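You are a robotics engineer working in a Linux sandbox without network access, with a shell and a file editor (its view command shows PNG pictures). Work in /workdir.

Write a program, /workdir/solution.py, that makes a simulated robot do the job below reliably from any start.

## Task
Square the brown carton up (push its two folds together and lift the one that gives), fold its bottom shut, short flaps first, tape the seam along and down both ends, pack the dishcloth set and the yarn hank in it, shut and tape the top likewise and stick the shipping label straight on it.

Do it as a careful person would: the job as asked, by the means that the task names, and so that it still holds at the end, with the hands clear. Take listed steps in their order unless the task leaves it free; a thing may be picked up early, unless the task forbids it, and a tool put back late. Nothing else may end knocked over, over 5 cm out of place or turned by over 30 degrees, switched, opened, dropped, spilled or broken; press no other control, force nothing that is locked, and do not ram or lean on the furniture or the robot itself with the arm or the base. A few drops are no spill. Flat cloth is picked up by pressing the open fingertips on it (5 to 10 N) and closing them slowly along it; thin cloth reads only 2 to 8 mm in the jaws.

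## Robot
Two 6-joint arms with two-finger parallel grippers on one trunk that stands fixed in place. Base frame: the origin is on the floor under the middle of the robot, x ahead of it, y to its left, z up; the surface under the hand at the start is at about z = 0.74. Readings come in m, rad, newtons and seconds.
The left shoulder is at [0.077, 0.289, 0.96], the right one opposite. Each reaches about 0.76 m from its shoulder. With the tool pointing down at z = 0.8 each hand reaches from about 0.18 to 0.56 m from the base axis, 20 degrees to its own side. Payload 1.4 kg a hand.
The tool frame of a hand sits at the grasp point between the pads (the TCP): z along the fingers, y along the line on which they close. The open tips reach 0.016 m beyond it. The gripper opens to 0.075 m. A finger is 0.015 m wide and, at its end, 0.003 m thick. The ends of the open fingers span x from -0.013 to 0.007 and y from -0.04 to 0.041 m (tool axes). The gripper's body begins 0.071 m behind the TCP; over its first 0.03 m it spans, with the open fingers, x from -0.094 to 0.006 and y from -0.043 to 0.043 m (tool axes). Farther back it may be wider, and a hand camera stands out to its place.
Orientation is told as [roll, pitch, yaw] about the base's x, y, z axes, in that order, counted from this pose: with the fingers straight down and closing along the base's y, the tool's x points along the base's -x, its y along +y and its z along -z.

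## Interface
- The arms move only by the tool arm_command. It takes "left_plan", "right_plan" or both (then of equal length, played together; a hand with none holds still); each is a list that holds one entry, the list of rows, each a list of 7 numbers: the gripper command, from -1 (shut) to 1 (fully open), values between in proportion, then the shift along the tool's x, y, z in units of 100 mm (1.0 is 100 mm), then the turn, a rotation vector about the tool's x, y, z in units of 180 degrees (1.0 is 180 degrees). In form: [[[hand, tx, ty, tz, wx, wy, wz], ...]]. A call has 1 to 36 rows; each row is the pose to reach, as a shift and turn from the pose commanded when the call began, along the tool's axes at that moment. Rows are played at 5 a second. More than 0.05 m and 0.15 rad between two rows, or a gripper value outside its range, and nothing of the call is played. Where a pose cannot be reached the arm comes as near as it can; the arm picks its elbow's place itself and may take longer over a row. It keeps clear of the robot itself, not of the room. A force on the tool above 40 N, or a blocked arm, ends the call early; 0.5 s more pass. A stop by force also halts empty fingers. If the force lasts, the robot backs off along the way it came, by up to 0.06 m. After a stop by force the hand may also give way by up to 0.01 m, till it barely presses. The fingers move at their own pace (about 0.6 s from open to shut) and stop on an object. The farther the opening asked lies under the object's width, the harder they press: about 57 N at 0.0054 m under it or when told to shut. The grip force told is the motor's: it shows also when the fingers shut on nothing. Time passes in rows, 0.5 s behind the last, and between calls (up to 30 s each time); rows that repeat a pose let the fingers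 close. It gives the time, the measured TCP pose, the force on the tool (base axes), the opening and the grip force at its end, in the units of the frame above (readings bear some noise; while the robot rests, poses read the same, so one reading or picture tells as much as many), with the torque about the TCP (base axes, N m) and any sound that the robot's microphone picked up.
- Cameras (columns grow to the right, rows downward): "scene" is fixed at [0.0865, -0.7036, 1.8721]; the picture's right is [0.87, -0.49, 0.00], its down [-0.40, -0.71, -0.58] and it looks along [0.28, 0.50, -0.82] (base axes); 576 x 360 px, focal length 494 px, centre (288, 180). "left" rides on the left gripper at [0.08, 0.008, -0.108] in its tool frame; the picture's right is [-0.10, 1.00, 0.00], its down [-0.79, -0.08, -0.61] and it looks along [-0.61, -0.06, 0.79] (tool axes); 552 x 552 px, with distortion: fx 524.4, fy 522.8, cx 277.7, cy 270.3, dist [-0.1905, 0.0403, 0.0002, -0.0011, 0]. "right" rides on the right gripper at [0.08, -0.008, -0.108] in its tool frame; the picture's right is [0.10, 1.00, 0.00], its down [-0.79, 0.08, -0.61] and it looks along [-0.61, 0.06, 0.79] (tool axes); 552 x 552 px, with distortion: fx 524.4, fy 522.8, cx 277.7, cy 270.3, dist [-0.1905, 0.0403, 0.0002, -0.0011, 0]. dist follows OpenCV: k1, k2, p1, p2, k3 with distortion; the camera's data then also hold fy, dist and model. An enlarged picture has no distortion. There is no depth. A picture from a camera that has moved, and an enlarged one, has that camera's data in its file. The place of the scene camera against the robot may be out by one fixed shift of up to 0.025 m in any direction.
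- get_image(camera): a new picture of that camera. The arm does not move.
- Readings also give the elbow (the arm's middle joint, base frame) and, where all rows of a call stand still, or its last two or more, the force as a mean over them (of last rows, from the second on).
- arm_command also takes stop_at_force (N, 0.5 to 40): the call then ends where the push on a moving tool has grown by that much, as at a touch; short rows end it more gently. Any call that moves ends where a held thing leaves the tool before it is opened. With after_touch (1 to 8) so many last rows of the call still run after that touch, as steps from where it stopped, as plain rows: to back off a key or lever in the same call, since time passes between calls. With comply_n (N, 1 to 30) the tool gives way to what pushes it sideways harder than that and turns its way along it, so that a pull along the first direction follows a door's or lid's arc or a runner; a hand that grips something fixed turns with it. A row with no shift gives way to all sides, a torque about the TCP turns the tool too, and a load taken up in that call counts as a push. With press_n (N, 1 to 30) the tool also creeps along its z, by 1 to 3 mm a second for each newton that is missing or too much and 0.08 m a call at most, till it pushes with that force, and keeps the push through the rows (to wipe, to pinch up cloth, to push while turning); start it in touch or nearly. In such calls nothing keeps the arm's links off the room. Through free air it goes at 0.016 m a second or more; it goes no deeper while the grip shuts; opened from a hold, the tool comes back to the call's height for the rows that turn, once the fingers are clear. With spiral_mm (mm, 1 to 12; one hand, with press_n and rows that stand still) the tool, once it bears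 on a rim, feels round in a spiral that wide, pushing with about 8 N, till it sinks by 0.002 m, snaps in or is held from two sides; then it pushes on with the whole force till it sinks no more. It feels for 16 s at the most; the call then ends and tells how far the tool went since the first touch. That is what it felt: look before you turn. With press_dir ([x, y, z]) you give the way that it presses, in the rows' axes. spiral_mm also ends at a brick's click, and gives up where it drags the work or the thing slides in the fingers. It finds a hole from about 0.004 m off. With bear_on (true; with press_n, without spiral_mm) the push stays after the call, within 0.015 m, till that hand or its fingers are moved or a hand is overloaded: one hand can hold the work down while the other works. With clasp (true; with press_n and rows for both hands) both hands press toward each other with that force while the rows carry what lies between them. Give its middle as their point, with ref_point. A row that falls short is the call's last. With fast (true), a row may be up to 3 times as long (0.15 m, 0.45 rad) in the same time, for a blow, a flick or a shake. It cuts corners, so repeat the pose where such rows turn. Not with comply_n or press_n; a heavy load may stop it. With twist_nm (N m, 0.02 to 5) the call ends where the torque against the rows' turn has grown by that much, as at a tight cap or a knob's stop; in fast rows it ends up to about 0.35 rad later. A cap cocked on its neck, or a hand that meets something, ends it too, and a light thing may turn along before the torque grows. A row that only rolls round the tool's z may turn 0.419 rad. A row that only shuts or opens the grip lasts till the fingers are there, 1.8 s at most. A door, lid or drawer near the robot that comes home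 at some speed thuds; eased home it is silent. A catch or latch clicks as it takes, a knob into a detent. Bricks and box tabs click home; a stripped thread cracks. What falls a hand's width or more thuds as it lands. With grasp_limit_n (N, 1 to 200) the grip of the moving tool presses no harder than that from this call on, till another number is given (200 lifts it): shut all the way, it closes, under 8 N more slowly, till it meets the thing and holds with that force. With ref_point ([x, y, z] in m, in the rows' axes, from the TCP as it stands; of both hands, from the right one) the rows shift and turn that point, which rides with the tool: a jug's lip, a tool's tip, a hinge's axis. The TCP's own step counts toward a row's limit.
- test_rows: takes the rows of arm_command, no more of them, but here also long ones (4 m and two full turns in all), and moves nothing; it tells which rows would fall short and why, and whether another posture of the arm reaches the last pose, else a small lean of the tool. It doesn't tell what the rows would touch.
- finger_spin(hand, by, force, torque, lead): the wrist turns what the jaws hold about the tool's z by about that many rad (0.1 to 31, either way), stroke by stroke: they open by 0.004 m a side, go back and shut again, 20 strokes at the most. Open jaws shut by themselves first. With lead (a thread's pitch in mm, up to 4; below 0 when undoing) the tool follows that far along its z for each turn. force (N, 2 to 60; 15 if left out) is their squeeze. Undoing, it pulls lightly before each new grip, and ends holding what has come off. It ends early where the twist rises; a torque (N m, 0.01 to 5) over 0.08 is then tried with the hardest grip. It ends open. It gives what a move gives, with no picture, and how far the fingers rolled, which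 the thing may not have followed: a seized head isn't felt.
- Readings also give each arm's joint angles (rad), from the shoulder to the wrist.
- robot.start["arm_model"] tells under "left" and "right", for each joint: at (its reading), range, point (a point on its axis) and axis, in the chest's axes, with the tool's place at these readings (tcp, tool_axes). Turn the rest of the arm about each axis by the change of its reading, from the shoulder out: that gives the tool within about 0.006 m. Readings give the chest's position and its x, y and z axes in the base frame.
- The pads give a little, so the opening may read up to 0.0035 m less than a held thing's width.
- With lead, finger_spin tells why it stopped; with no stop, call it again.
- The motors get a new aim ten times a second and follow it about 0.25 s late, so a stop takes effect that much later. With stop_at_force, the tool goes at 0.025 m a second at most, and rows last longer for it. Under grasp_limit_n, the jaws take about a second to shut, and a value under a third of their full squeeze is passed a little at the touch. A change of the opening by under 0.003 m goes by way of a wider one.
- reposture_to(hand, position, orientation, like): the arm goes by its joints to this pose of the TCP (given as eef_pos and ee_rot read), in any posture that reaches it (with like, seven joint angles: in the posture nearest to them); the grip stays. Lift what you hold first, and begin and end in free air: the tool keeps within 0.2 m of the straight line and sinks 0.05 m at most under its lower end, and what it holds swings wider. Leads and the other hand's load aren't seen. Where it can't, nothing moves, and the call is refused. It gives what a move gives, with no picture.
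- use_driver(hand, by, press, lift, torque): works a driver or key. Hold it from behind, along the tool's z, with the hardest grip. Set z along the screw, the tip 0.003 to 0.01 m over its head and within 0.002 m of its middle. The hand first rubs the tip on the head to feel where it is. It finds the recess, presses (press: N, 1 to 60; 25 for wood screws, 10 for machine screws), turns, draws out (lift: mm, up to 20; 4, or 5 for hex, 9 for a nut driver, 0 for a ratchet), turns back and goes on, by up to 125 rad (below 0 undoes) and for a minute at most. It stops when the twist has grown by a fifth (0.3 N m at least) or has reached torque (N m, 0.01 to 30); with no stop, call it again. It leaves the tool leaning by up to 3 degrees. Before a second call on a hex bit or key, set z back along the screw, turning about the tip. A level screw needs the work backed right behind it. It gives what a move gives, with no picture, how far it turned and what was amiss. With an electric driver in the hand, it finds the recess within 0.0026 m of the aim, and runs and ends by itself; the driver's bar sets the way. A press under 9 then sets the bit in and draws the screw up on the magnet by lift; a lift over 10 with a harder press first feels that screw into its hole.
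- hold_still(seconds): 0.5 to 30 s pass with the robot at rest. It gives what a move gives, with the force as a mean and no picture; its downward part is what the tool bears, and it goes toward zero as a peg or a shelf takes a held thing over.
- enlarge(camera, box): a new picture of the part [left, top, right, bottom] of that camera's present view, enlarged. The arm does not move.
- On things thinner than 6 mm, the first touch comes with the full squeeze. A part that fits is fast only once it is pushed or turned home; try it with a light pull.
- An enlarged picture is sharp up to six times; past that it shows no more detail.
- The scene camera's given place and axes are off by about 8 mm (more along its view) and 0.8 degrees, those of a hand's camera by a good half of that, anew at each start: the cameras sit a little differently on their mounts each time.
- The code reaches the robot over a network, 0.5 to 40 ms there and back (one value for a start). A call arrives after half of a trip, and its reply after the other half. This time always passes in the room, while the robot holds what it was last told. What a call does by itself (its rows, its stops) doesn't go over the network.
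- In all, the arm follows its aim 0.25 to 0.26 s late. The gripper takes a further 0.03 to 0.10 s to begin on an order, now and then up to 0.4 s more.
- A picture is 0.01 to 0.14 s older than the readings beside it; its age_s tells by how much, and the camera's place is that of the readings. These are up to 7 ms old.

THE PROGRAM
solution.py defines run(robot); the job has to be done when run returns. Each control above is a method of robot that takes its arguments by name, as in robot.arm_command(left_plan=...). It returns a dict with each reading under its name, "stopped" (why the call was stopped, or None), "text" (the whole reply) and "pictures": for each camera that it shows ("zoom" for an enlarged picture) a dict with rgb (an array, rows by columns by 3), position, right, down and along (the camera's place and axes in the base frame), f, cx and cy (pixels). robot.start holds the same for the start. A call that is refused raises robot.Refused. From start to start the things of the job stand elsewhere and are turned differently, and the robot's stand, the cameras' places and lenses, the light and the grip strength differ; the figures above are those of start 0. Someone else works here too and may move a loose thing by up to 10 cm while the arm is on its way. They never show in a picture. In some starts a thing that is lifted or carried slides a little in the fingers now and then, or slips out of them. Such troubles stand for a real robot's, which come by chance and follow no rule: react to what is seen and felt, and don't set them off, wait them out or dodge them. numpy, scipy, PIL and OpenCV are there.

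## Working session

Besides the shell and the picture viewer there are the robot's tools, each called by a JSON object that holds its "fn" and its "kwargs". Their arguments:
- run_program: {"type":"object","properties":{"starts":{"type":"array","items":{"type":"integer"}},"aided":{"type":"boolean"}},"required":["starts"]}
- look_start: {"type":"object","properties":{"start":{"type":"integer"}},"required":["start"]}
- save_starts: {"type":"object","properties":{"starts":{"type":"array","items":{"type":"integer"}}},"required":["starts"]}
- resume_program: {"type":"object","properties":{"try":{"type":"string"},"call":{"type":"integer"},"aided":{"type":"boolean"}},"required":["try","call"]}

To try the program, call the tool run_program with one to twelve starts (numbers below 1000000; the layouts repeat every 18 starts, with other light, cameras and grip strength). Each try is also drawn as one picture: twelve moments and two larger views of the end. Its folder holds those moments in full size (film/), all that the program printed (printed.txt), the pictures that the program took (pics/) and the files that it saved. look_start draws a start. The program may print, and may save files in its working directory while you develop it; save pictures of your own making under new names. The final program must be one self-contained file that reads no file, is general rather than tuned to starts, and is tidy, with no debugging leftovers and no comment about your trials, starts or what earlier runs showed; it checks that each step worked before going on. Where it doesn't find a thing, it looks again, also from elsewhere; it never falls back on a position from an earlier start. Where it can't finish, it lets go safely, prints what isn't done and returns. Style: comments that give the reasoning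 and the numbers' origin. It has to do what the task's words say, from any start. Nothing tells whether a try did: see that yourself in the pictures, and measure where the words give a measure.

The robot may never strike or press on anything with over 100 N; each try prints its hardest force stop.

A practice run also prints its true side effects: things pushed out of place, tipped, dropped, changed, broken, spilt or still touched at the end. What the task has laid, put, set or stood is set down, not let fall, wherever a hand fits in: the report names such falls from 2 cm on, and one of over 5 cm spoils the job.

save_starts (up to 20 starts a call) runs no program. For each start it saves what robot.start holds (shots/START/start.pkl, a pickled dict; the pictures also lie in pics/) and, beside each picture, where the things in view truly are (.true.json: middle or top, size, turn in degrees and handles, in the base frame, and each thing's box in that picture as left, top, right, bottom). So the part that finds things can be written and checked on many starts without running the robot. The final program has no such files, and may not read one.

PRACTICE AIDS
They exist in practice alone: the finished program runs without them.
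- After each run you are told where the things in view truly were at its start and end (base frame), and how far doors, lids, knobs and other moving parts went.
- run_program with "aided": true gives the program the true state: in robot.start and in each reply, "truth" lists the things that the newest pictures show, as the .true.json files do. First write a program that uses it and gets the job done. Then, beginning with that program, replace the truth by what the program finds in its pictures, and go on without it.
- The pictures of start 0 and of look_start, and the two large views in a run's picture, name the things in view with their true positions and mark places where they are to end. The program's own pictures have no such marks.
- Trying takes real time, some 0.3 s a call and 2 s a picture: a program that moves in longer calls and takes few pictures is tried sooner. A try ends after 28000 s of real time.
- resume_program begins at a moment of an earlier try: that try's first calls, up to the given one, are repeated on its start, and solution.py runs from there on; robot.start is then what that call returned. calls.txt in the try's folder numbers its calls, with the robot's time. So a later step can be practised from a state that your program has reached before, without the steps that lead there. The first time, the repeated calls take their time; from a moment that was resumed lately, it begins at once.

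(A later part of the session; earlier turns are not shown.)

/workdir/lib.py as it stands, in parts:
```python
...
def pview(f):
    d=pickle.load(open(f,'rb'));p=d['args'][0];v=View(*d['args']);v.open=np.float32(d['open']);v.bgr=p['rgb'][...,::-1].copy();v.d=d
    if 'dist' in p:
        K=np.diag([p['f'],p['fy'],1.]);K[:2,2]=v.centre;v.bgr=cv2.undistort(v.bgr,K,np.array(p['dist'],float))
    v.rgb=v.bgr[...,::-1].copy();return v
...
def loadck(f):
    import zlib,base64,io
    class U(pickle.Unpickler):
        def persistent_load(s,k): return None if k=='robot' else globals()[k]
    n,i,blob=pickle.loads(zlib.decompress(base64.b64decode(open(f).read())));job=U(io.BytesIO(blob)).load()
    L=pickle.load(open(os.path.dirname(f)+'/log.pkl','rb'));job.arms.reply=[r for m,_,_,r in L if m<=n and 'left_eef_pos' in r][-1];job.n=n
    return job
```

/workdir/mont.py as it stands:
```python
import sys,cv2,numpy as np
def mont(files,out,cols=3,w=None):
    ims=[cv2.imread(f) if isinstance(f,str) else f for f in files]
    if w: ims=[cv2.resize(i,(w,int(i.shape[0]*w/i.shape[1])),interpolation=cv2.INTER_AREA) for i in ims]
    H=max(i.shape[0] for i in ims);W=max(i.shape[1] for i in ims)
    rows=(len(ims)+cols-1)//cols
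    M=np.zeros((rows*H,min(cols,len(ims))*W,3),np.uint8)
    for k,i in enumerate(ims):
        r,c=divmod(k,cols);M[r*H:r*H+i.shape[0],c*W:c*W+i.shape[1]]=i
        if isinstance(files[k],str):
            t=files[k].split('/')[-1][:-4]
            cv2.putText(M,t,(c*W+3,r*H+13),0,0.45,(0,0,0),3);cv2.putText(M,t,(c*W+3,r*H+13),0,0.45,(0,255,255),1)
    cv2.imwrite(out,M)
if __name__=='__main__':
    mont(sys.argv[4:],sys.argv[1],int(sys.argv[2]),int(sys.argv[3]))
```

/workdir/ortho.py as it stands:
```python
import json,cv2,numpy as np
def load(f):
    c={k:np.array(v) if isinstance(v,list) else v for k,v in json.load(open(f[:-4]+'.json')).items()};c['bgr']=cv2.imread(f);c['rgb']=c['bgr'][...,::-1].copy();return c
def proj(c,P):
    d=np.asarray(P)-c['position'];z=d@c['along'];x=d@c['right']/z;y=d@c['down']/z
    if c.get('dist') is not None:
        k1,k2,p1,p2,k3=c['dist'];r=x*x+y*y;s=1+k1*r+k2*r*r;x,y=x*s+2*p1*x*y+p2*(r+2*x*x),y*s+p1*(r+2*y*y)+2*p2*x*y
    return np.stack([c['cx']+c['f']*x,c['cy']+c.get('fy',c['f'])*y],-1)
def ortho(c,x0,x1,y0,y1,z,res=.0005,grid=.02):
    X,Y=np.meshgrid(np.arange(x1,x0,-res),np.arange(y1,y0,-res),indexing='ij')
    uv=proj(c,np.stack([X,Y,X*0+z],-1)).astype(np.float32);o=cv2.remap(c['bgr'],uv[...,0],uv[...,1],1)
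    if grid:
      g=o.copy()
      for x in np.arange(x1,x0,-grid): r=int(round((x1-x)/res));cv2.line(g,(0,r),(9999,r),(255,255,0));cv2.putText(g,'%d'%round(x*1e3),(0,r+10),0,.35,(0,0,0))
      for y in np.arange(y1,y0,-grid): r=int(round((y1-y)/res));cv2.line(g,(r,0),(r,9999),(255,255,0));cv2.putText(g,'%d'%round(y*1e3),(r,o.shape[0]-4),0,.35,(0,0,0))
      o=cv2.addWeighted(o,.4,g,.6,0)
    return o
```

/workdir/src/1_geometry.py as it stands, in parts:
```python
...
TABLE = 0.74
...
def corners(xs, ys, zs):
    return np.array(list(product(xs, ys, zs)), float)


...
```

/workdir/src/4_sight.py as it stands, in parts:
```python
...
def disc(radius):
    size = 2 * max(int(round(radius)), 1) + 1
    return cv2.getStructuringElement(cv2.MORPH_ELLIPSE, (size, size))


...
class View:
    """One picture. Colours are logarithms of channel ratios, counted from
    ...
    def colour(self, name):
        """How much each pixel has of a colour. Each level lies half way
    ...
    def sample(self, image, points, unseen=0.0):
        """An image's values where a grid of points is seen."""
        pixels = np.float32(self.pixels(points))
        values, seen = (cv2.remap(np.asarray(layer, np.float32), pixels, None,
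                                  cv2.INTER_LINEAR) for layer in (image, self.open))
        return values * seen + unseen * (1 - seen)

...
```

```bash
cd /workdir && rm -f v/a.png; ls runs/073_start39/dbg_30[05]*; python3 mont.py v/a.png 2 700 runs/073_start39/dbg_300_carton.jpg runs/073_start39/dbg_305_carton.jpg; grep -n "" runs/073_start55/out.txt | sed -n '/STEP 11/,$p' | cut -c1-230 | head -80
```

```text
runs/073_start39/dbg_300_carton.jpg
runs/073_start39/dbg_300_carton.pkl
runs/073_start39/dbg_305_carton.jpg
runs/073_start39/dbg_305_carton.pkl
159:[338] == STEP 11 packing the yarn hank t 702.9 cpu 63
160:[340] carton (0.4, 0.05, 2.3) noted [] iou 0.963 T wall - b[-,-,-,-] t[-,-,-,-]
161:[340]  choose _best_way:1366 l [0.0, (0.0, 0.0, -0.0)] spare 0.59 gap 0.029 robot 0.0s
162:[340]  choose _best_way:1366 l [0.0, (0.0, 0.0, -0.0)] spare 0.59 gap 0.029 robot 0.0s
163:[342] find yarn hank hand (0.373, 0.525, -151.3) None
164:[343] !! attempt:2207>pack:2358>pack:1487>take_item:1409>take:1396>_run:415 stopped stopped in row 4 (left hand): the arm was blocked; the commanded pose is now the measured one
165:[343] SETBACK pack:2358>pack:1487>take_item:1409>take:1396 stopped in row 4 (left hand): the arm was blocked; the commanded pose is now the measured one T wall - b[-,-,-,-] t[-,-,-,-]
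166:[348] carton (0.4, 0.05, 2.2) noted [] iou 0.963 T wall - b[-,-,-,-] t[-,-,-,-]
167:[348]  choose _best_way:1366 l [0.0, (0.0, 0.0, -0.0)] spare 0.58 gap 0.029 robot 0.0s
168:[348]  choose _best_way:1366 l [0.0, (0.0, 0.0, -0.0)] spare 0.58 gap 0.029 robot 0.0s
169:[350] !! 58>pack:1487>take_item:1409>take:1394>line_up:1380>travel:574>_run:415 stopped stopped in row 4 (left hand): the arm was blocked (hand on something outside); the commanded pose is now the measured one
170:[350] SETBACK pack:2358>pack:1487>take_item:1409>take:1394>line_up:1380>travel:574 stopped in row 4 (left hand): the arm was blocked (hand on something outside); the commanded pose is now the measured one T wall - b[-,-,-,-] t
171:[355] carton (0.4, 0.05, 2.2) noted [] iou 0.963 T wall - b[-,-,-,-] t[-,-,-,-]
172:[355]  choose _best_way:1366 l [0.0, (0.0, 0.0, -0.0)] spare 0.58 gap 0.029 robot 0.0s
173:[355]  choose _best_way:1366 l [0.0, (0.0, 0.0, -0.0)] spare 0.58 gap 0.029 robot 0.0s
174:[357] !! 58>pack:1487>take_item:1409>take:1394>line_up:1380>travel:574>_run:415 stopped stopped in row 5 (left hand): the arm was blocked; the commanded pose is now the measured one
175:[357] SETBACK pack:2358>pack:1487>take_item:1409>take:1394>line_up:1380>travel:574 stopped in row 5 (left hand): the arm was blocked; the commanded pose is now the measured one T wall - b[-,-,-,-] t[-,-,-,-]
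176:[362] carton (0.4, 0.05, 2.2) noted [] iou 0.964 T wall - b[-,-,-,-] t[-,-,-,-]
177:[362]  choose _best_way:1366 l [0.0, (0.0, 0.0, -0.0)] spare 0.58 gap 0.029 robot 0.0s
178:[362]  choose _best_way:1366 l [0.0, (0.0, 0.0, -0.0)] spare 0.58 gap 0.029 robot 0.0s
179:[364] !! 58>pack:1487>take_item:1409>take:1394>line_up:1380>travel:574>_run:415 stopped stopped in row 8 (left hand): the arm was blocked (hand on something outside); the commanded pose is now the measured one
180:[364] SETBACK pack:2358>pack:1487>take_item:1409>take:1394>line_up:1380>travel:574 stopped in row 8 (left hand): the arm was blocked (hand on something outside); the commanded pose is now the measured one T wall - b[-,-,-,-] t
181:[369] carton (0.4, 0.05, 2.2) noted [] iou 0.963 T wall - b[-,-,-,-] t[-,-,-,-]
182:[369]  choose _best_way:1366 l [0.0, (0.0, 0.0, -0.0)] spare 0.58 gap 0.029 robot 0.0s
183:[369]  choose _best_way:1366 l [0.0, (0.0, 0.0, -0.0)] spare 0.58 gap 0.029 robot 0.0s
184:[371] !! 58>pack:1487>take_item:1409>take:1394>line_up:1380>travel:574>_run:415 stopped stopped in row 6 (left hand): the arm was blocked (hand on something outside); the commanded pose is now the measured one
185:[371] SETBACK pack:2358>pack:1487>take_item:1409>take:1394>line_up:1380>travel:574 stopped in row 6 (left hand): the arm was blocked (hand on something outside); the commanded pose is now the measured one T wall - b[-,-,-,-] t
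186:[376] carton (0.4, 0.05, 2.2) noted [] iou 0.964 T wall - b[-,-,-,-] t[-,-,-,-]
187:[376]  choose _best_way:1366 l [0.0, (0.0, 0.0, -0.0)] spare 0.58 gap 0.029 robot 0.0s
188:[376]  choose _best_way:1366 l [0.0, (0.0, 0.0, -0.0)] spare 0.58 gap 0.029 robot 0.0s
189:[378] !! 58>pack:1487>take_item:1409>take:1394>line_up:1380>travel:574>_run:415 stopped stopped in row 5 (left hand): the arm was blocked (hand on something outside); the commanded pose is now the measured one
190:[378] SETBACK pack:2358>pack:1487>take_item:1409>take:1394>line_up:1380>travel:574 stopped in row 5 (left hand): the arm was blocked (hand on something outside); the commanded pose is now the measured one T wall - b[-,-,-,-] t
191:[378] == FAILED Setback('too many setbacks') T wall - b[-,-,-,-] t[-,-,-,-] 
```

View /workdir/v/a.png

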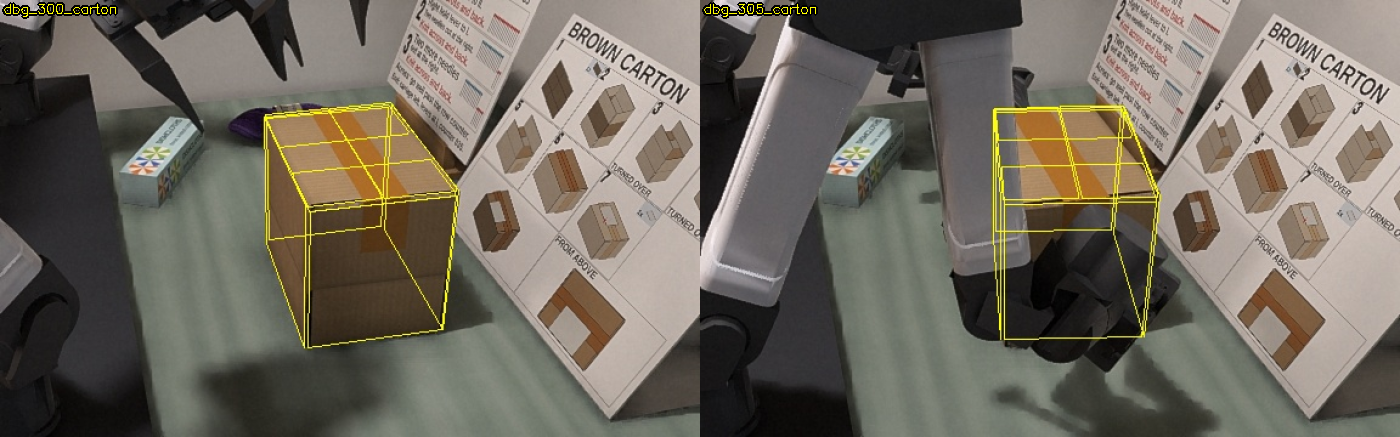

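```bash
cd /workdir && rm -f v/a.png; ls runs/073_start55/film runs/073_start55/pics | tr '\n' ' ' | cut -c1-2500; ls runs/073_start55/*table*.jpg; python3 mont.py v/a.png 3 560 runs/073_start55/dbg_*table.jpg runs/073_start55/dbg_342*.jpg runs/073_start55/film/*11* runs/073_start55/film/*end*
```

```text
runs/073_start55/film: 00_0s.png 01_19s.png 02_63s.png 03_88s.png 04_119s.png 05_164s.png 06_214s.png 07_310s.png 08_397s.png 09_499s.png 10_695s.png 11_752s.png  runs/073_start55/pics: 000_left.json 000_left.png 000_right.json 000_right.png 000_scene.json 000_scene.png 003_zoom.json 003_zoom.png 006_scene.json 006_scene.png 007_zoom.json 007_zoom.png 008_zoom.json 008_zoom.png 009_zoom.json 009_zoom.png 010_zoom.json 010_zoom.png 015_left.json 015_left.png 018_left.json 018_left.png 022_left.json 022_left.png 025_left.json 025_left.png 028_left.json 028_left.png 032_left.json 032_left.png 035_left.json 035_left.png 039_left.json 039_left.png 043_left.json 043_left.png 046_left.json 046_left.png 060_right.json 060_right.png 064_right.json 064_right.png 067_right.json 067_right.png 071_right.json 071_right.png 075_right.json 075_right.png 078_right.json 078_right.png 082_right.json 082_right.png 085_right.json 085_right.png 089_right.json 089_right.png 093_right.json 093_right.png 104_zoom.json 104_zoom.png 106_zoom.json 106_zoom.png 109_left.json 109_left.png 111_zoom.json 111_zoom.png 112_zoom.json 112_zoom.png 113_zoom.json 113_zoom.png 114_zoom.json 114_zoom.png 115_zoom.json 115_zoom.png 116_zoom.json 116_zoom.png 119_left.json 119_left.png 120_scene.json 120_scene.png 123_left.json 123_left.png 128_left.json 128_left.png 131_left.json 131_left.png 135_zoom.json 135_zoom.png 146_zoom.json 146_zoom.png 149_left.json 149_left.png 153_left.json 153_left.png 156_left.json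 156_left.png 163_zoom.json 163_zoom.png 180_zoom.json 180_zoom.png 183_zoom.json 183_zoom.png 197_zoom.json 197_zoom.png 199_zoom.json 199_zoom.png 204_zoom.json 204_zoom.png 213_zoom.json 213_zoom.png 215_zoom.json 215_zoom.png 219_zoom.json 219_zoom.png 224_zoom.json 224_zoom.png 226_zoom.json 226_zoom.png 230_zoom.json 230_zoom.png 254_zoom.json 254_zoom.png 256_zoom.json 256_zoom.png 262_zoom.json 262_zoom.png 271_zoom.json 271_zoom.png 273_zoom.json 273_zoom.png 278_right.json 278_right.png 281_right.json 281_right.png 285_left.json 285_left.png 305_right.json 305_right.png 311_right.json 311_right.png 314_zoom.json 314_zoom.png 317_zoom.json 317_zoom.png 326_zoom.json 326_zoom.png 328_left.json 328_left.png 330_right.json 330_right.png 333_zoom.json 333_zoom.png 339_zoom.json 339_zoom.png 348_zoom.json 348_zoom.png 350_zoom.json 350_zoom.png 355_zoom.json 355_zoom.png 364_zoom.json 364_zoom.png 366_zoom.json 366_zoom.png 368_left.json 368_left.png 372_left.json 372_left.png 374_zoom
runs/073_start55/dbg_005_table.jpg
runs/073_start55/dbg_101_table.jpg[ WARN:0@0.041] global loadsave.cpp:275 findDecoder imread_('runs/073_start55/film/*end*'): can't open/read file: check file path/integrity
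Traceback (most recent call last):
  File "/workdir/mont.py", line 15, in <module>
    mont(sys.argv[4:],sys.argv[1],int(sys.argv[2]),int(sys.argv[3]))
    ~~~~^^^^^^^^^^^^^^^^^^^^^^^^^^^^^^^^^^^^^^^^^^^^^^^^^^^^^^^^^^^^
  File "/workdir/mont.py", line 4, in mont
    if w: ims=[cv2.resize(i,(w,int(i.shape[0]*w/i.shape[1])),interpolation=cv2.INTER_AREA) for i in ims]
                                   ^^^^^^^
AttributeError: 'NoneType' object has no attribute 'shape'
```

View /workdir/runs/073_start55/film.png

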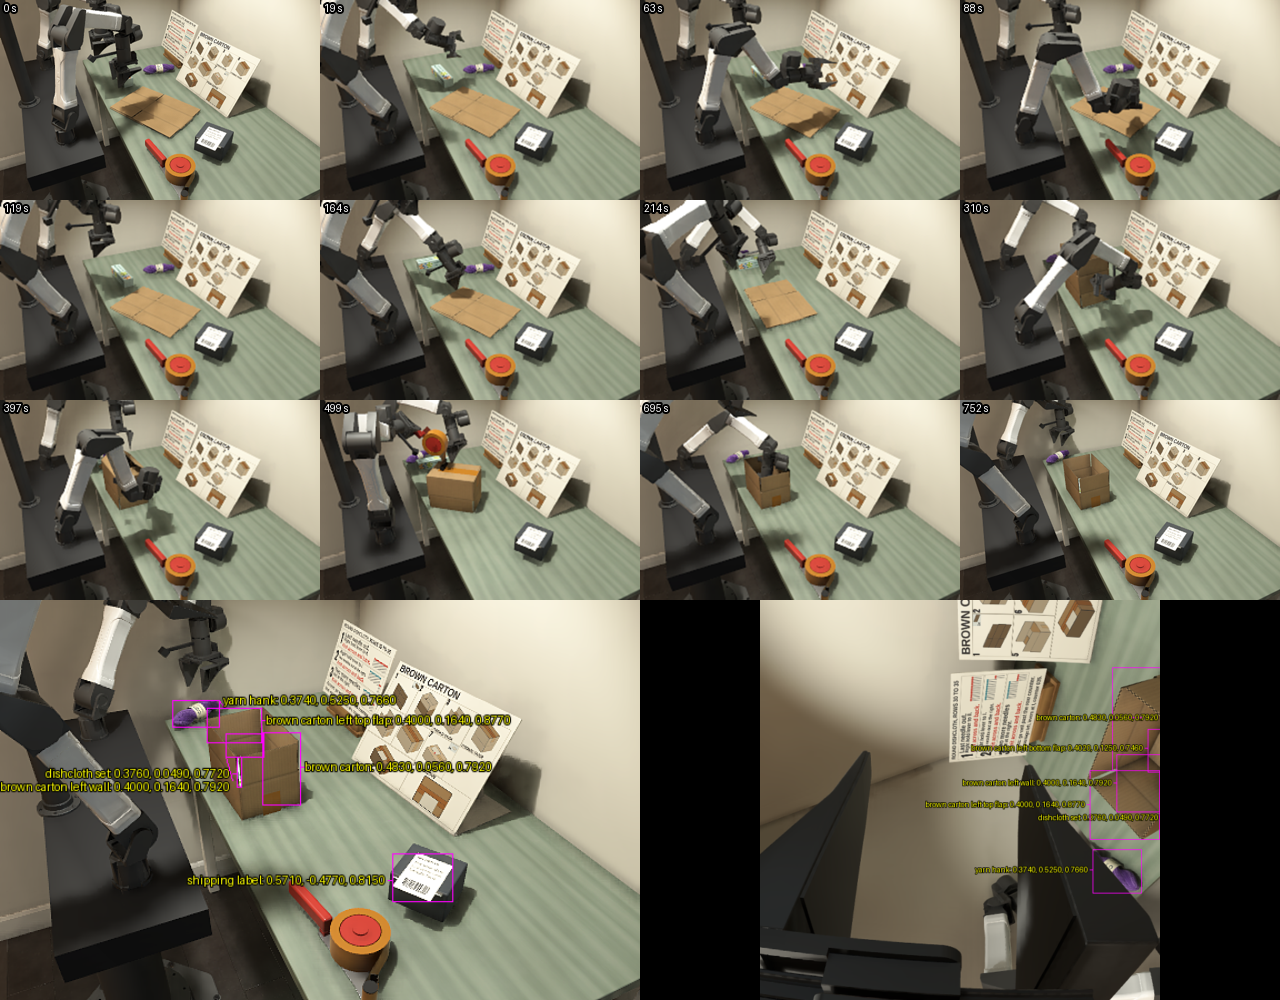

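```bash
cd /workdir && grep -n "def _map_table" -A62 src/5_bench.py | cut -c1-170; grep -n "wall" src/*.py | grep -v "^src/[67]" | cut -c1-160 | head -30
```

```text
331:    def _map_table(self, *views):
332-        """Find the bare table, its edges, and the leaflet that leans back
333-        from behind the carton, with a pattern card to its left."""
334-        self.stand_back(corners(np.r_[0.15:0.75:7j], np.r_[-0.5:0.6:12j], (TABLE,)))
335-        self.scene = self.look("scene")
336-        xs, ys = np.arange(0.1, 1.0, 0.01), np.arange(-0.9, 0.9, 0.01)
337-        grid = corners(xs, ys, (TABLE,)).reshape(len(xs), len(ys), 3)
338-        bare = np.zeros(grid.shape[:2], np.uint8)
339-        for view in (self.scene, *views):
340-            table = view.colour("table") + view.colour("purple")  # the yarn may hide its foot
341-            for name, frame in self.place.items():
342-                boxes = [corners(*zip(np.subtract(low, 0.012), np.add(high, 0.012)))
343-                         for low, high in THINGS[name].blocks]
344-                table = np.maximum(table, view.outline(frame, boxes))
345-            bare |= view.sample(table, grid) > 0.5
346-            snap('table', view)  # dev
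347-        for way in (cv2.MORPH_CLOSE, cv2.MORPH_OPEN):
348-            bare = cv2.morphologyEx(bare, way, disc(2))
349-        self.bare = grid[bare > 0]
350-        self.near_edge = np.percentile(xs[bare.argmax(0)][bare.any(0)], 30)
351-        spanned = ys[bare.sum(0) > 8]
352-        self._wall_in(spanned.min(initial=-0.72), spanned.max(initial=0.55))
353-        x, y, _ = apply(self.place[FLAT], (0, -BROAD / 2, 0))
354-        behind = abs(ys - y) < 0.13
355-        foot = xs[((bare == 0) & (xs > x)[:, None]).argmax(0)][behind]
356-        slope = np.clip(np.median(foot[10:] - foot[:-10]) / 0.1, -0.4, 0.4)
357-        x = np.median(foot - slope * (ys[behind] - y))
358-        leaflet = on_table(x, y, -np.degrees(np.arctan(slope))) @ ry(29)
359-        self.arms.room["leaflet"] = [
360-            Block(leaflet, (0, -0.26, 0), (0.2, 0.26, 0.31)),
361-            Block(on_table(x + 0.02, y) @ ry(15), (0, 0.26, 0), (0.2, 0.62, 0.3))]
362-        dbg('edge', self.near_edge, 'leaflet', xy(leaflet), 'walls', spanned.min(), spanned.max())  # dev
363-
364-
src/3_things.py:4:# walls, with y along its length and pointing to the left.
src/3_things.py:6:END = LONG / 2 + BOARD  # from the middle to an end wall's outer face
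src/3_things.py:9:DEEP = 0.101  # a long wall, from hinge to hinge
src/3_things.py:16:    """The carton on its side, its end walls at an angle to the table: 0 is
src/3_things.py:28:    parts = [np.minimum(wall, (DEEP / 2, 1, 1)) for wall in tube(90)]
src/5_bench.py:89:        self._wall_in(-0.6, 0.55)
src/5_bench.py:91:    def _wall_in(self, right, left):
src/5_bench.py:92:        """Beyond the table that has been seen there may be a wall."""
src/5_bench.py:93:        self.arms.room["walls"] = [Block(at(), (-1, left, 0), (2, 2, 2)),
src/5_bench.py:277:        """A hand's pose with its fingertips on the flat carton's upper wall."""
src/5_bench.py:352:        self._wall_in(spanned.min(initial=-0.72), spanned.max(initial=0.55))
src/5_bench.py:362:        dbg('edge', self.near_edge, 'leaflet', xy(leaflet), 'walls', spanned.min(), spanned.max())  # dev
src/8_tape.py:24:DOWN_THE_END = 0.058  # the leaflet shows the tape half way down the end walls
src/8_tape.py:29:    """Runs the gun from the right end wall over the seam to the left one,
src/8_tape.py:169:        """Whether each hand's camera sees tape down its end wall and along its
src/9_job.py:29:        self.wall_angle = 0
src/9_job.py:134:            if self.wall_angle > 20:
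src/9_job.py:135:                _, self.wall_angle = self.bench.see_carton(self.wall_angle, tube=tube)
src/9_job.py:136:            if 78 < self.wall_angle < 102:
src/9_job.py:139:            if self.wall_angle > 20:
src/9_job.py:141:                self.wall_angle = self.carton.fold_over(self.wall_angle)
src/9_job.py:147:                self.wall_angle = 30  # it may give, even if the push ends early
src/9_job.py:148:                self.wall_angle = self.carton.push_folds_together()
src/x0.py:127:        print('  carton',c.get('centre'),c.get('yaw'),c.get('tilt'),'wall',[t.get(k+' wall',{}).get('now') for k in('left','right')],*[(e,[t.get(f
src/x0.py:153:def wall(b): return b.truth['left wall']['now'],b.truth['brown carton']['tilt']
src/x0.py:160:    l,r=[V(*b.truth[k+' wall']['centre']) for k in SIDE];d=l-r
```

```bash
cd /workdir && rm -f v/a.png; python3 mont.py v/a.png 3 560 runs/073_start55/dbg_*table.jpg runs/073_start55/dbg_342*.jpg; ls src; sed -n 1,175p src/6_*.py | cut -c1-170
```

```text
1_geometry.py
2_arms.py
3_things.py
4_sight.py
5_bench.py
6_handling.py
7_carton.py
8_tape.py
9_job.py
x0.py
# ----------------------------------------------------- taking and setting down

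@dataclass
class Grasp:
    """The ways to take a thing."""
    ways: list  # (cost, the tool's poses in its frame, from the hover to the hold)
    opening: float
    width: tuple  # what the jaws may read when they have it
    force: float


HOVER = 0.07  # from this much higher the fingers clear a thing and can see it


def item_way(flip=0, tilt=0, roll=0):
    """Along the fingers toward an item's middle, and just short of it."""
    line = rz(flip) @ at(z=0.026) @ rx(roll) @ ry(tilt)
    return [line @ at(z=z) @ DOWN for z in (HOVER, 0.008)]


def raised(pose, height):
    return at(z=height) @ pose


class Handling:
    """Picks things up and puts them down."""

    def __init__(self, arms, bench):
        self.arms, self.bench = arms, bench
        self.hold = None  # the left hand's pose in the frame of the item in it

    def _best_way(self, name, grasp):
        return self.arms.choose(
            THINGS[name].hand, grasp.ways, lambda _, way: self.bench.place[name] @ way,
            grasp.opening, (name, "table"), lambda cost, _: cost)[1]

    def within_reach(self, name, grasp):
        poses = self.bench.place[name] @ self._best_way(name, grasp)
        return self.arms.solve(THINGS[name].hand, poses)[1].min() > 0.04

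    def line_up(self, name, grasp):
        """Hover over a thing till the hand's camera sees it where the hand
        expects it, since it may have been moved meanwhile. Returns the way."""
        arms, bench, thing = self.arms, self.bench, THINGS[name]
        for _ in range(5):
            frame, way = bench.place[name], self._best_way(name, grasp)
            arms.travel(thing.hand, frame @ way[0], grasp.opening)
            seen = bench.look(thing.hand).settle(name, frame)
            if seen is None:
                bench.find_again(name)
                continue
            bench.note(name, seen)
            if apart(seen, frame) < 0.02 and abs(yaw_of(inverse(frame) @ seen)) < 8:
                return way
        raise Setback(f"the hand did not get over the {name}")

    def take(self, name, grasp):
        """Shut the fingers on a thing; returns the tool's pose in its frame."""
        arms, hand = self.arms, THINGS[name].hand
        for _ in range(3):
            way = self.line_up(name, grasp)
            poses = self.bench.place[name] @ way
            arms.move({hand: poses}, speed=0.05, dwell=0.2)
            dbg('reach', name, (arms.pose(hand) - poses[-1])[:3, 3])  # dev
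            if apart(arms.pose(hand), poses[-1]) < 0.012:
                arms.shut(hand, grasp.force)
                dbg('take', name, arms.opening(hand), xy(self.bench.place[name]), true(name))  # dev
                if grasp.width[0] < arms.opening(hand) < grasp.width[1]:
                    del arms.room[name]
                    return way[-1]
                arms.move(jaws={hand: grasp.opening}, dwell=0.4)
            arms.move({hand: poses[::-1]})
        raise Setback(f"the fingers did not get hold of the {name}")

    def take_item(self, name, grasp):
        arms, self.hold = self.arms, self.take(name, grasp)
        balls = [(x, 0, 0.026, 0.032) for x in (-0.075, -0.035, 0.035, 0.075)]
        arms.load[LEFT] = Load(name, place_balls(inverse(self.hold), balls), 1.0)
        # An end that lies under the robot's beam is drawn out first.
        ends = apply(self.bench.place[name], corners(*zip(*THINGS[name].blocks[0])))
        out = at(max(BEAM.high[0] + 0.01 - ends[:, 0].min(), 0)) @ arms.aim[LEFT]
        arms.move({LEFT: [raised(out, 0.008), raised(out, HOVER)]}, speed=0.08)
        inhand(LEFT, name, self.hold)  # dev

    def off_centre(self, name):
        """How far along the tool's x the held item's middle lies from its aim."""
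        frame = self.arms.pose(LEFT) @ inverse(self.hold)
        seen = self.bench.look(LEFT).centre_on(frame, name)
        return (inverse(frame) @ seen)[0, 3] * self.hold[0, 0]

    def release(self, hand, opening):
        self.arms.load[hand] = Load()
        self.arms.move(push={hand: 0.0}, jaws={hand: opening}, dwell=0.6)

    def find_what_slipped(self):
        """Jaws that have shut all the way have lost their load. Unless that was
        in the carton, it lies on the table again."""
        arms = self.arms
        for hand, load in list(arms.load.items()):
            if load.weight and arms.opening(hand) < 0.01:
                self.release(hand, WIDE)
                x, y, _ = abs(arms.tips(hand, self.bench.carton))
                if hand == RIGHT or x > HINGE or y > END:
                    self.bench.locate(load.name)

    def set_down(self, needed):
        """Set the item down on the nearest bare place that is out of some
        blocks and where an upright hand can take it again."""
        arms, bench = self.arms, self.bench
        name, hold = arms.load[LEFT].name, self.hold
        old, bare = bench.place[name], cKDTree(bench.bare)
        plan = corners(np.r_[-0.1:0.1:5j], (-0.035, 0.035), (0,))
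        blocks = needed + [b for other in (*THINGS, "leaflet", "walls")
                           for b in arms.room.get(other, ())]

        def crowding(frame):
            points = apply(frame, plan)
            air = min(block.distance(points + (0, 0, 0.025)).min() for block in blocks)
            off_table = max(bare.query(points)[0].max() - 0.008, 0)
            return 40 * (max(0.03 - air, 0) + off_table) + apart(frame, old)

        def poses(frame):
            return [raised(frame @ h, z) for h in (hold, item_way(flip)[-1])
                    for z in (0, HOVER)]

        flip = 0 if hold[0, 0] < 0 else 180
        frames = [on_table(x, y, yaw + flip) for x, y, yaw in product(
            np.arange(0.22, 0.56, 0.03), np.arange(0.1, 0.65, 0.03), range(-90, 91, 30))]
        frames = [f for f in frames if arms.solve(LEFT, poses(f))[1].min() > 0.1]
        options = [(f,) for f in sorted(frames or [old], key=crowding)[:60]]
        frame, = arms.choose(LEFT, options, poses, WIDE, ("table",), crowding)
        dbg('shift', name, xy(old), xy(frame), crowding(frame))  # dev
        arms.travel(LEFT, raised(frame @ hold, HOVER))
        inhand(LEFT, name, hold)  # dev
        arms.move({LEFT: frame @ hold}, push={LEFT: (0, 0, -2)}, speed=0.06)
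        self.release(LEFT, WIDE)
        arms.move({LEFT: raised(frame @ hold, HOVER)})
        bench.note(name, frame)

    def _in_carton(self, z, side=0.0):
        """The hand with an item at a height over the carton's floor, toward its
        near (-1) or its far (1) wall. The hand is too broad to stand upright
        there, so it leans to the middle. High up, the wrist only gets there if
        the fingers point outward."""
        pose = self.bench.carton @ tool_at(0.034 * side, 0, item_way()[-1][2, 3] + z,
                                           lean=14 * side, spin=-90)
        pivot = at(*pose[:3, 3]) @ rz(bearing(LEFT, pose[:3, 3]))
        tilted = pivot @ ry(-np.arange(0, 26, 2)) @ inverse(pivot) @ pose
        return tilted[np.minimum(self.arms.solve(LEFT, tilted)[1], 0.06).argmax()]

    def pack(self, name, side):
        """Lay an item along a long wall of the carton."""
        arms, bench = self.arms, self.bench
        self.take_item(name, UPRIGHT_GRASP)
        way = [self._in_carton(z, share * side) for z, share in (
            (OVER_FLAPS, 0), (0.15, 0), (0.115, 0.2), (0.06, 1), (0.012, 1))]
        arms.travel(LEFT, way[0])
        bench.confirm_carton()
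        inhand(LEFT, name, self.hold)  # dev
        off = self.off_centre(name)
        dbg('off', off)  # dev
        if abs(off) > 0.018:  # the hand would then not fit in beside the end wall
            raise Setback(f"the {name} has slid in the fingers")
        way = way @ at(-off)
        arms.move({LEFT: way}, speed=0.06)
        arms.move(push={LEFT: (0, 0, -2)}, dwell=0.2)
        dbg('pack', arms.tips(LEFT, bench.carton), arms.opening(LEFT), true(name), true())  # dev
        self.release(LEFT, min(arms.opening(LEFT) + 0.012, WIDE))
        arms.move({LEFT: way[::-1]}, speed=0.08)

    def packed(self, side):
        """Whether something hides the board along a long wall of the carton."""
        self.arms.travel(LEFT, self._in_carton(OVER_FLAPS), WIDE)
        view, lying = self.bench.look(LEFT), self.bench.carton @ at(0.04 * side, 0, 0.055)
        patch = [corners((-0.02, 0.02), (-0.08, 0.08), (0,))]
```

View /workdir/v/a.png

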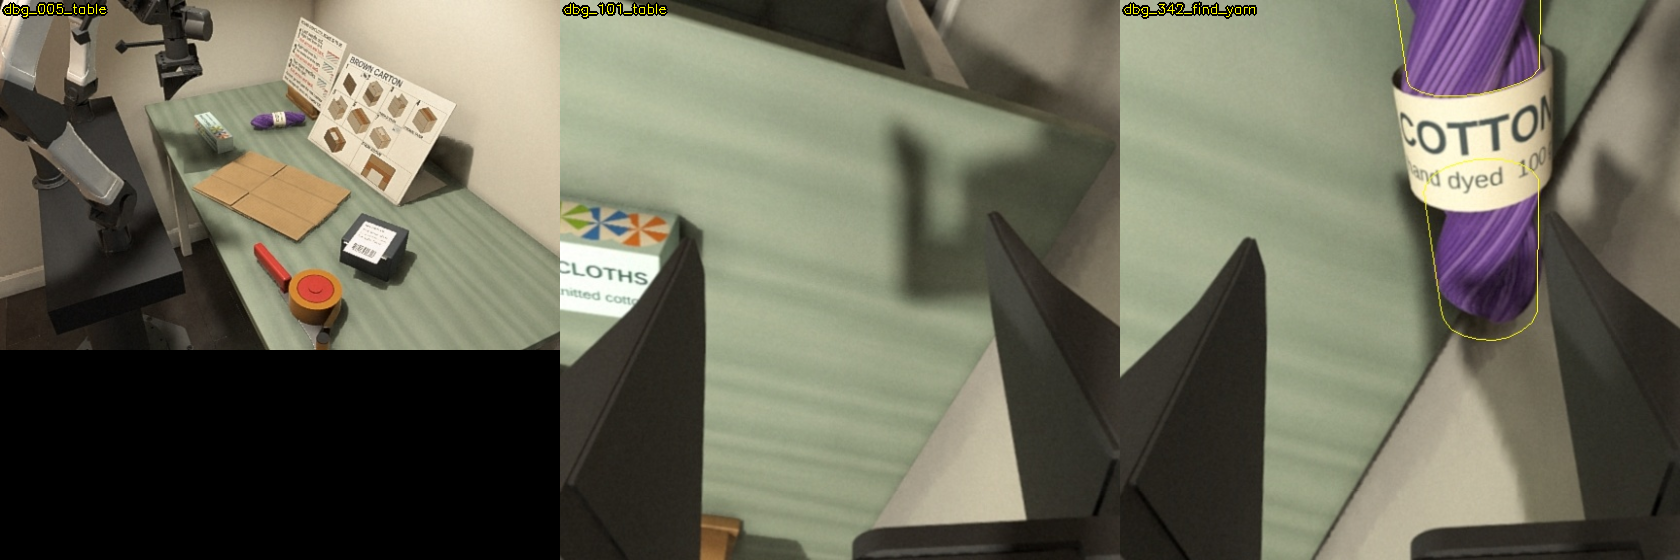

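```bash
cd /workdir && grep -h "edge\|shift\|find yarn" runs/073_start55/out.txt | cut -c1-200; for d in runs/07[03]_start*; do echo $d $(grep -h "edge" $d/out.txt | sed 's/.*walls//' | tr '\n' ';') $(grep -h "shift" $d/out.txt | sed 's/.*) (/(/' | tr '\n' ';'); done; grep -n '"table"' src/4_sight.py src/3_things.py | head; grep -n "def colour" -A45 src/4_sight.py; sed -n 84,100p src/5_bench.py
```

```text
[5] edge 0.29 leaflet (0.775, -0.1, 5.7) walls -0.78 0.63
[93] find yarn hank scene (0.652, 0.193, 160.8) None
[94] find yarn hank scene (0.652, 0.191, 161.8) None
[101] edge 0.26 leaflet (0.731, -0.129, 5.7) walls -0.8 0.82
[108] shift dishcloth set (0.431, 0.222, -85.6) (0.43, 0.4, 0.0) 0.1775
[125] find yarn hank hand (0.655, 0.208, 165.4) None
[129] shift yarn hank (0.655, 0.208, 165.4) (0.37, 0.52, -150.0) 0.4227
[342] find yarn hank hand (0.373, 0.525, -151.3) None
runs/070_start36 -0.7 0.62; -0.71 0.58; (0.4, 0.4, 0.0) 0.2324;(0.49, 0.49, 0.0) 0.4076;
runs/070_start37 -0.57 0.62; -0.58 0.56; (0.43, 0.4, 0.0) 0.1767;(0.49, 0.49, 180.0) 0.421;
runs/070_start41 -0.37 0.86; -0.4 0.76; (0.46, 0.58, 120.0) 0.4061;
runs/070_start42 -0.63 0.71; -0.63 0.66; (0.28, 0.37, -120.0) 0.127;(0.49, 0.4, 0.0) 0.0451;
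runs/070_start43 -0.43 0.7; -0.42 0.67; (0.34, 0.43, 90.0) 0.118;(0.46, 0.52, -60.0) 0.1562;
runs/070_start44 -0.56 0.61; -0.57 0.57; (0.34, 0.4, 30.0) 0.1002;(0.52, 0.43, 120.0) 0.3253;
runs/070_start46 -0.58 0.59; -0.58 0.57; (0.34, 0.4, -120.0) 0.1732;(0.52, 0.43, -60.0) 0.3168;
runs/070_start49 -0.54 0.7; -0.53 0.71; (0.43, 0.46, 0.0) 0.0414;(0.49, 0.37, 90.0) 0.1961;
runs/070_start51 -0.39 0.73; -0.38 0.7; (0.46, 0.43, 0.0) 0.0357;(0.55, 0.37, 90.0) 0.0891;
runs/070_start52 -0.69 0.64; -0.7 0.62; (0.28, 0.37, 60.0) 0.0812;(0.46, 0.46, 150.0) 0.2858;
runs/073_start38 -0.7 0.67; -0.69 0.67; (0.46, 0.46, 120.0) 0.1825;
runs/073_start39 -0.51 0.6; -0.52 0.58; (0.25, 0.31, -120.0) 0.0646;(0.46, 0.4, 0.0) 0.171;
runs/073_start40 -0.6 0.77; -0.59 0.76; (0.37, 0.49, 60.0) 0.0369;(0.37, 0.64, 0.0) 0.3864;
runs/073_start45 -0.4 0.75; -0.39 0.77; (0.52, 0.37, -90.0) 0.0533;
runs/073_start47 -0.51 0.75; -0.52 0.72; (0.43, 0.46, 180.0) 0.1065;(0.55, 0.22, 90.0) 0.0848;
runs/073_start48 -0.65 0.7; -0.63 0.71; (0.34, 0.46, 30.0) 0.0665;(0.34, 0.58, 30.0) 0.316;
runs/073_start50 -0.39 0.69; -0.41 0.69; (0.31, 0.4, -150.0) 0.0704;(0.46, 0.52, -60.0) 0.2641;
runs/073_start53 -0.55 0.77; -0.58 0.72; (0.34, 0.49, -120.0) 0.0481;(0.49, 0.58, 120.0) 0.2258;
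runs/073_start55 -0.78 0.63; -0.8 0.82; (0.43, 0.4, 0.0) 0.1775;(0.37, 0.52, -150.0) 0.4227;
runs/073_start60 -0.52 0.68; -0.51 0.67; (0.28, 0.37, 60.0) 0.078;(0.49, 0.4, 0.0) 0.0449;
src/4_sight.py:72:        if name == "table":
66:    def colour(self, name):
67-        """How much each pixel has of a colour. Each level lies half way
68-        between that colour and its nearest neighbour in the scene."""
69-        red, yellow, light = self.red, self.yellow, self.light
70-        green = yellow - red  # shade and the light's warmth leave this alone
71-        grey = above(-green, 0.08) * above(-red, -0.24) * above(yellow, -0.42)
72-        if name == "table":
73-            return above(-abs(green), -0.1) * above(-red, -0.15) * above(light, -0.85)
74-        if name == "board":
75-            return above(red + yellow, 0.22) * above(red, 0.13) * above(green, -0.3)
76-        if name == "ink":  # darker than all round it, in strokes under 4 mm wide
77-            found = above(self.closed(light, 0.004) - light, 0.16, 0.05)
78-            return self.closed(found, 0.012)
79-        if name == "red":
80-            return above(-green, 0.5, 0.1) * above(red + yellow, 0.25)
81-        if name == "purple":
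82-            return above(-yellow, 0.36, 0.06) * above(red, 0.16)
83-        if name == "black":
84-            return grey * above(-light, 0.05, 0.1)
85-        # The dishcloth box is a bluer green than the table, or glaring, and
86-        # has a lime and a blue wheel printed on it.
87-        lit = above(light, -1.3, 0.1)
88-        lime = above(green, 0.22) * above(-red, -0.05) * above(yellow, 0.1) * lit
89-        blue = above(-red, 0.12) * above(-yellow, 0.2) * lit
90-        mint = (above(-yellow, 0.04, 0.02) * above(-red, -0.04, 0.02)
91-                * above(green, -0.2) * above(light, -0.5, 0.1))
92-        glare = above(light + self.tint[2], 5.52, 0.01)
93-        printed = {"white": grey * above(light, 0.0, 0.1), "lime": lime, "blue": blue,
94-                   "mint": np.max([lime, blue, mint, glare], 0)}
95-        # Print is closed over: its strokes and gaps are under 12 mm wide.
96-        return self.closed(printed[name], 0.012)
97-
98-    def closed(self, image, width):
99-        """An image with its dips filled that are under a width, on the table."""
100-        depth = (TABLE - self.origin[2]) / min(self.axes[2, 2], -0.5)
101-        radius = np.clip(width / 2 * self.focal / depth, 3, 14)
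102-        return cv2.morphologyEx(np.float32(image), cv2.MORPH_CLOSE, disc(radius))
103-
104-    def sample(self, image, points, unseen=0.0):
105-        """An image's values where a grid of points is seen."""
106-        pixels = np.float32(self.pixels(points))
107-        values, seen = (cv2.remap(np.asarray(layer, np.float32), pixels, None,
108-                                  cv2.INTER_LINEAR) for layer in (image, self.open))
109-        return values * seen + unseen * (1 - seen)
110-
111-    def marks(self, sheet):
        self.scene = View(robot.start["pictures"]["scene"], given["scene"], None)
        self.tint = dict.fromkeys(self.mounts, self.scene.tint)
        self.place = {}
        self.shape = THINGS[FLAT].looks[0][1]  # the carton's, as it was last seen
        self.bare = self.near_edge = None
        self._wall_in(-0.6, 0.55)

    def _wall_in(self, right, left):
        """Beyond the table that has been seen there may be a wall."""
        self.arms.room["walls"] = [Block(at(), (-1, left, 0), (2, 2, 2)),
                                   Block(at(), (-1, -2, 0), (2, right, 2))]

    def note(self, name, frame):
        self.place[name] = frame
        self.arms.room[name] = [Block(frame, *box) for box in THINGS[name].blocks]

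    # ---- pictures
```

```bash
cd /workdir && cat t_m.py; cat lib.py | head -60; grep -n "def snap" -A16 src/x0.py; sed -n 1,64p src/4_sight.py
```

```text
from lib import *
ims=[]
for f in sys.argv[1:]:
    v=pview(f);row=[v.bgr]+[cv2.cvtColor(np.uint8(255*v.colour(c)),cv2.COLOR_GRAY2BGR) for c in('lime','blue','ink','mint')]
    ims.append(np.hstack([cv2.resize(r,(240,240*r.shape[0]//r.shape[1])) for r in row]))
cv2.imwrite('v/a.png',np.vstack(ims))
"""dev: import the program's parts"""
import glob,json,pickle,os,sys
os.chdir('/workdir')
exec(''.join(open(f).read() for f in sorted(glob.glob('src/[0-9]_*.py'))))
from ortho import load
from mont import mont
np.set_printoptions(precision=3,suppress=True,linewidth=200)
def view(f,off=0,tint=None):
    p=load(f);v=View(p,np.zeros(3)+off,tint);v.bgr=p['bgr']
    if 'dist' in p:
        K=np.diag([p['f'],p['fy'],1.]);K[:2,2]=v.centre;v.bgr=cv2.undistort(v.bgr,K,p['dist'])
    return v
def draw(v,frame,shape,col=(0,255,255)):
    for p in shape: cv2.polylines(v.bgr,[cv2.convexHull(np.int32(np.clip(v.pixels(apply(frame,p)),-9999,9999)))],True,col,1)
def xy(f): return None if f is None else (round(float(f[0,3]),3),round(float(f[1,3]),3),round(float(yaw_of(f)),1))
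def truth0(n):
    T={}
    for k in('scene','left','right'):
        for t in json.load(open(f'shots/{n}/pics/000_{k}.true.json'))['things']:T[t['name']]=t
    return T
def true_frame(T,thing):
    k={'carton':'brown carton','tape gun':'red tape gun','label':'shipping label'}.get(thing.name,thing.name)
    if k not in T: return None
    t=T[k]
    if thing.name=='tape gun': return on_table(*t['handles'][0][:2],t['yaw'])
    return on_table(*t['centre'][:2],t['yaw']+(90 if thing.name in('carton','label') else 0))
def pview(f):
    d=pickle.load(open(f,'rb'));p=d['args'][0];v=View(*d['args']);v.open=np.float32(d['open']);v.bgr=p['rgb'][...,::-1].copy();v.d=d
    if 'dist' in p:
        K=np.diag([p['f'],p['fy'],1.]);K[:2,2]=v.centre;v.bgr=cv2.undistort(v.bgr,K,np.array(p['dist'],float))
    v.rgb=v.bgr[...,::-1].copy();return v
def dbg(*a,**k): pass
snap=true=dbg
def loadck(f):
    import zlib,base64,io
    class U(pickle.Unpickler):
        def persistent_load(s,k): return None if k=='robot' else globals()[k]
    n,i,blob=pickle.loads(zlib.decompress(base64.b64decode(open(f).read())));job=U(io.BytesIO(blob)).load()
    L=pickle.load(open(os.path.dirname(f)+'/log.pkl','rb'));job.arms.reply=[r for m,_,_,r in L if m<=n and 'left_eef_pos' in r][-1];job.n=n
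    return job
# --------------------------------------------------------------------- sight

def above(values, level, blur=0.03):
    """0 well below a level, 1 well above it."""
    return np.clip(0.5 + (values - level) / (2 * blur), 0, 1)


def disc(radius):
    size = 2 * max(int(round(radius)), 1) + 1
    return cv2.getStructuringElement(cv2.MORPH_ELLIPSE, (size, size))


def paint(size, outlines):
    """A mask of the convex hulls of these sets of pixel positions."""
    mask = np.zeros(size, np.uint8)
    for pixels in outlines:
        hull = cv2.convexHull(np.int32(16 * np.clip(pixels, -9999, 9999)))
        cv2.fillConvexPoly(mask, hull, 1, shift=4)
    return mask


def given_pose(picture):
    """The camera's frame (right, down, along) as the picture's data tell it."""
    axes = np.transpose([picture[key] for key in ("right", "down", "along")])
    return nudged(picture["position"], Rotation.from_matrix(axes).as_rotvec())


class View:
    """One picture. Colours are logarithms of channel ratios, counted from
    the green table's: that takes out the exposure and the colour cast."""

    def __init__(self, picture, pose, tint):
        rgb = picture["rgb"]
        self.size = rgb.shape[:2]
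        self.pose, self.origin, self.axes = pose, pose[:3, 3], pose[:3, :3].T
        self.focal = picture["f"]
        self.centre = np.array([picture["cx"], picture["cy"]])
        if "dist" in picture:
            lens = np.diag([self.focal, picture["fy"], 1.0])
            lens[:2, 2] = self.centre
            rgb = cv2.undistort(rgb, lens, np.array(picture["dist"], float))
        rgb = cv2.GaussianBlur(rgb.astype(np.float32), (0, 0), 1)
        r, g, b = np.moveaxis(np.log(rgb + 4), -1, 0)
        tones = np.stack([r - g, g - b, g], -1)
        green = (r - g < 0.05) & (abs(2 * g - r - b - 0.25) < 0.11) & (g > 4.2)
        enough = tint is None or green.mean() > 0.08
        self.tint = np.median(tones[green], 0) if enough else tint
        self.red, self.yellow, self.light = np.moveaxis(tones - self.tint, -1, 0)
        self.open = np.ones(self.size, np.float32)  # 0 where something hides it

    def pixels(self, points):
        local = (points - self.origin) @ self.axes.T
        depth = np.maximum(local[..., 2:], 0.02)
        return self.centre + self.focal * local[..., :2] / depth

    def scale(self, point):
        """Pixels to the metre at a point."""
        return self.focal / max((point - self.origin) @ self.axes[2], 0.02)

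    def hide(self, balls):
        for ball in balls:
            place = np.clip(self.pixels(ball[:3]), -9999, 9999)
            radius = (ball[3] + 0.012) * self.scale(ball[:3])
            cv2.circle(self.open, tuple(map(int, place)), int(radius), 0, -1)
```

```bash
cd /workdir && cat > t_w.py <<'E'
from lib import *
xs, ys = np.arange(0.1, 1.0, 0.01), np.arange(-0.9, 0.9, 0.01)
grid = corners(xs, ys, (TABLE,)).reshape(len(xs), len(ys), 3)
rows=[]
for d in sorted(glob.glob('runs/07[03]_start*')):
    job=loadck(d+'/ck1');b=job.bench
    hv=pview(sorted(glob.glob(d+'/dbg_*_table.pkl'))[-1])
    f=sorted(glob.glob(d+'/pics/*_scene.png'))[2]
    p=load(f);sv=View(p,b.mounts['scene'],None);sv.bgr=p['bgr']
    out=[];ims=[]
    for v in(sv,hv):
        bare=np.uint8(v.sample(v.colour('table'),grid)>0.5)
        for way in (cv2.MORPH_CLOSE, cv2.MORPH_OPEN): bare=cv2.morphologyEx(bare,way,disc(2))
        out.append(ys[bare.sum(0)>8].max())
        im=np.stack([v.sample(v.bgr[...,k],grid) for k in range(3)],-1).astype(np.uint8)
        m=im.copy();m[bare>0]=(0,255,0)
        ims+= [im[::-1,::-1][:,:80],m[::-1,::-1][:,:80]]
    print(d,np.round(out,2))
    rows.append(cv2.resize(np.hstack(ims),None,fx=1.3,fy=1.3))
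cv2.imwrite('v/a.png',np.vstack([np.hstack(rows[i:i+4]) for i in range(0,20,4)]))
E
rm -f v/a.png; python3 t_w.py
```

```text
runs/070_start36 [0.62 0.57]
runs/070_start37 [0.62 0.56]
runs/070_start41 [0.86 0.61]
runs/070_start42 [0.7  0.65]
runs/070_start43 [0.7  0.62]
runs/070_start44 [0.61 0.57]
runs/070_start46 [0.6  0.57]
runs/070_start49 [0.7  0.61]
runs/070_start51 [0.73 0.66]
runs/070_start52 [0.64 0.61]
runs/073_start38 [0.67 0.63]
runs/073_start39 [0.6  0.57]
runs/073_start40 [0.77 0.64]
runs/073_start45 [0.75 0.62]
runs/073_start47 [0.75 0.64]
runs/073_start48 [0.7  0.64]
runs/073_start50 [0.69 0.64]
runs/073_start53 [0.77 0.65]
runs/073_start55 [0.89 0.56]
runs/073_start60 [0.68 0.65]
```

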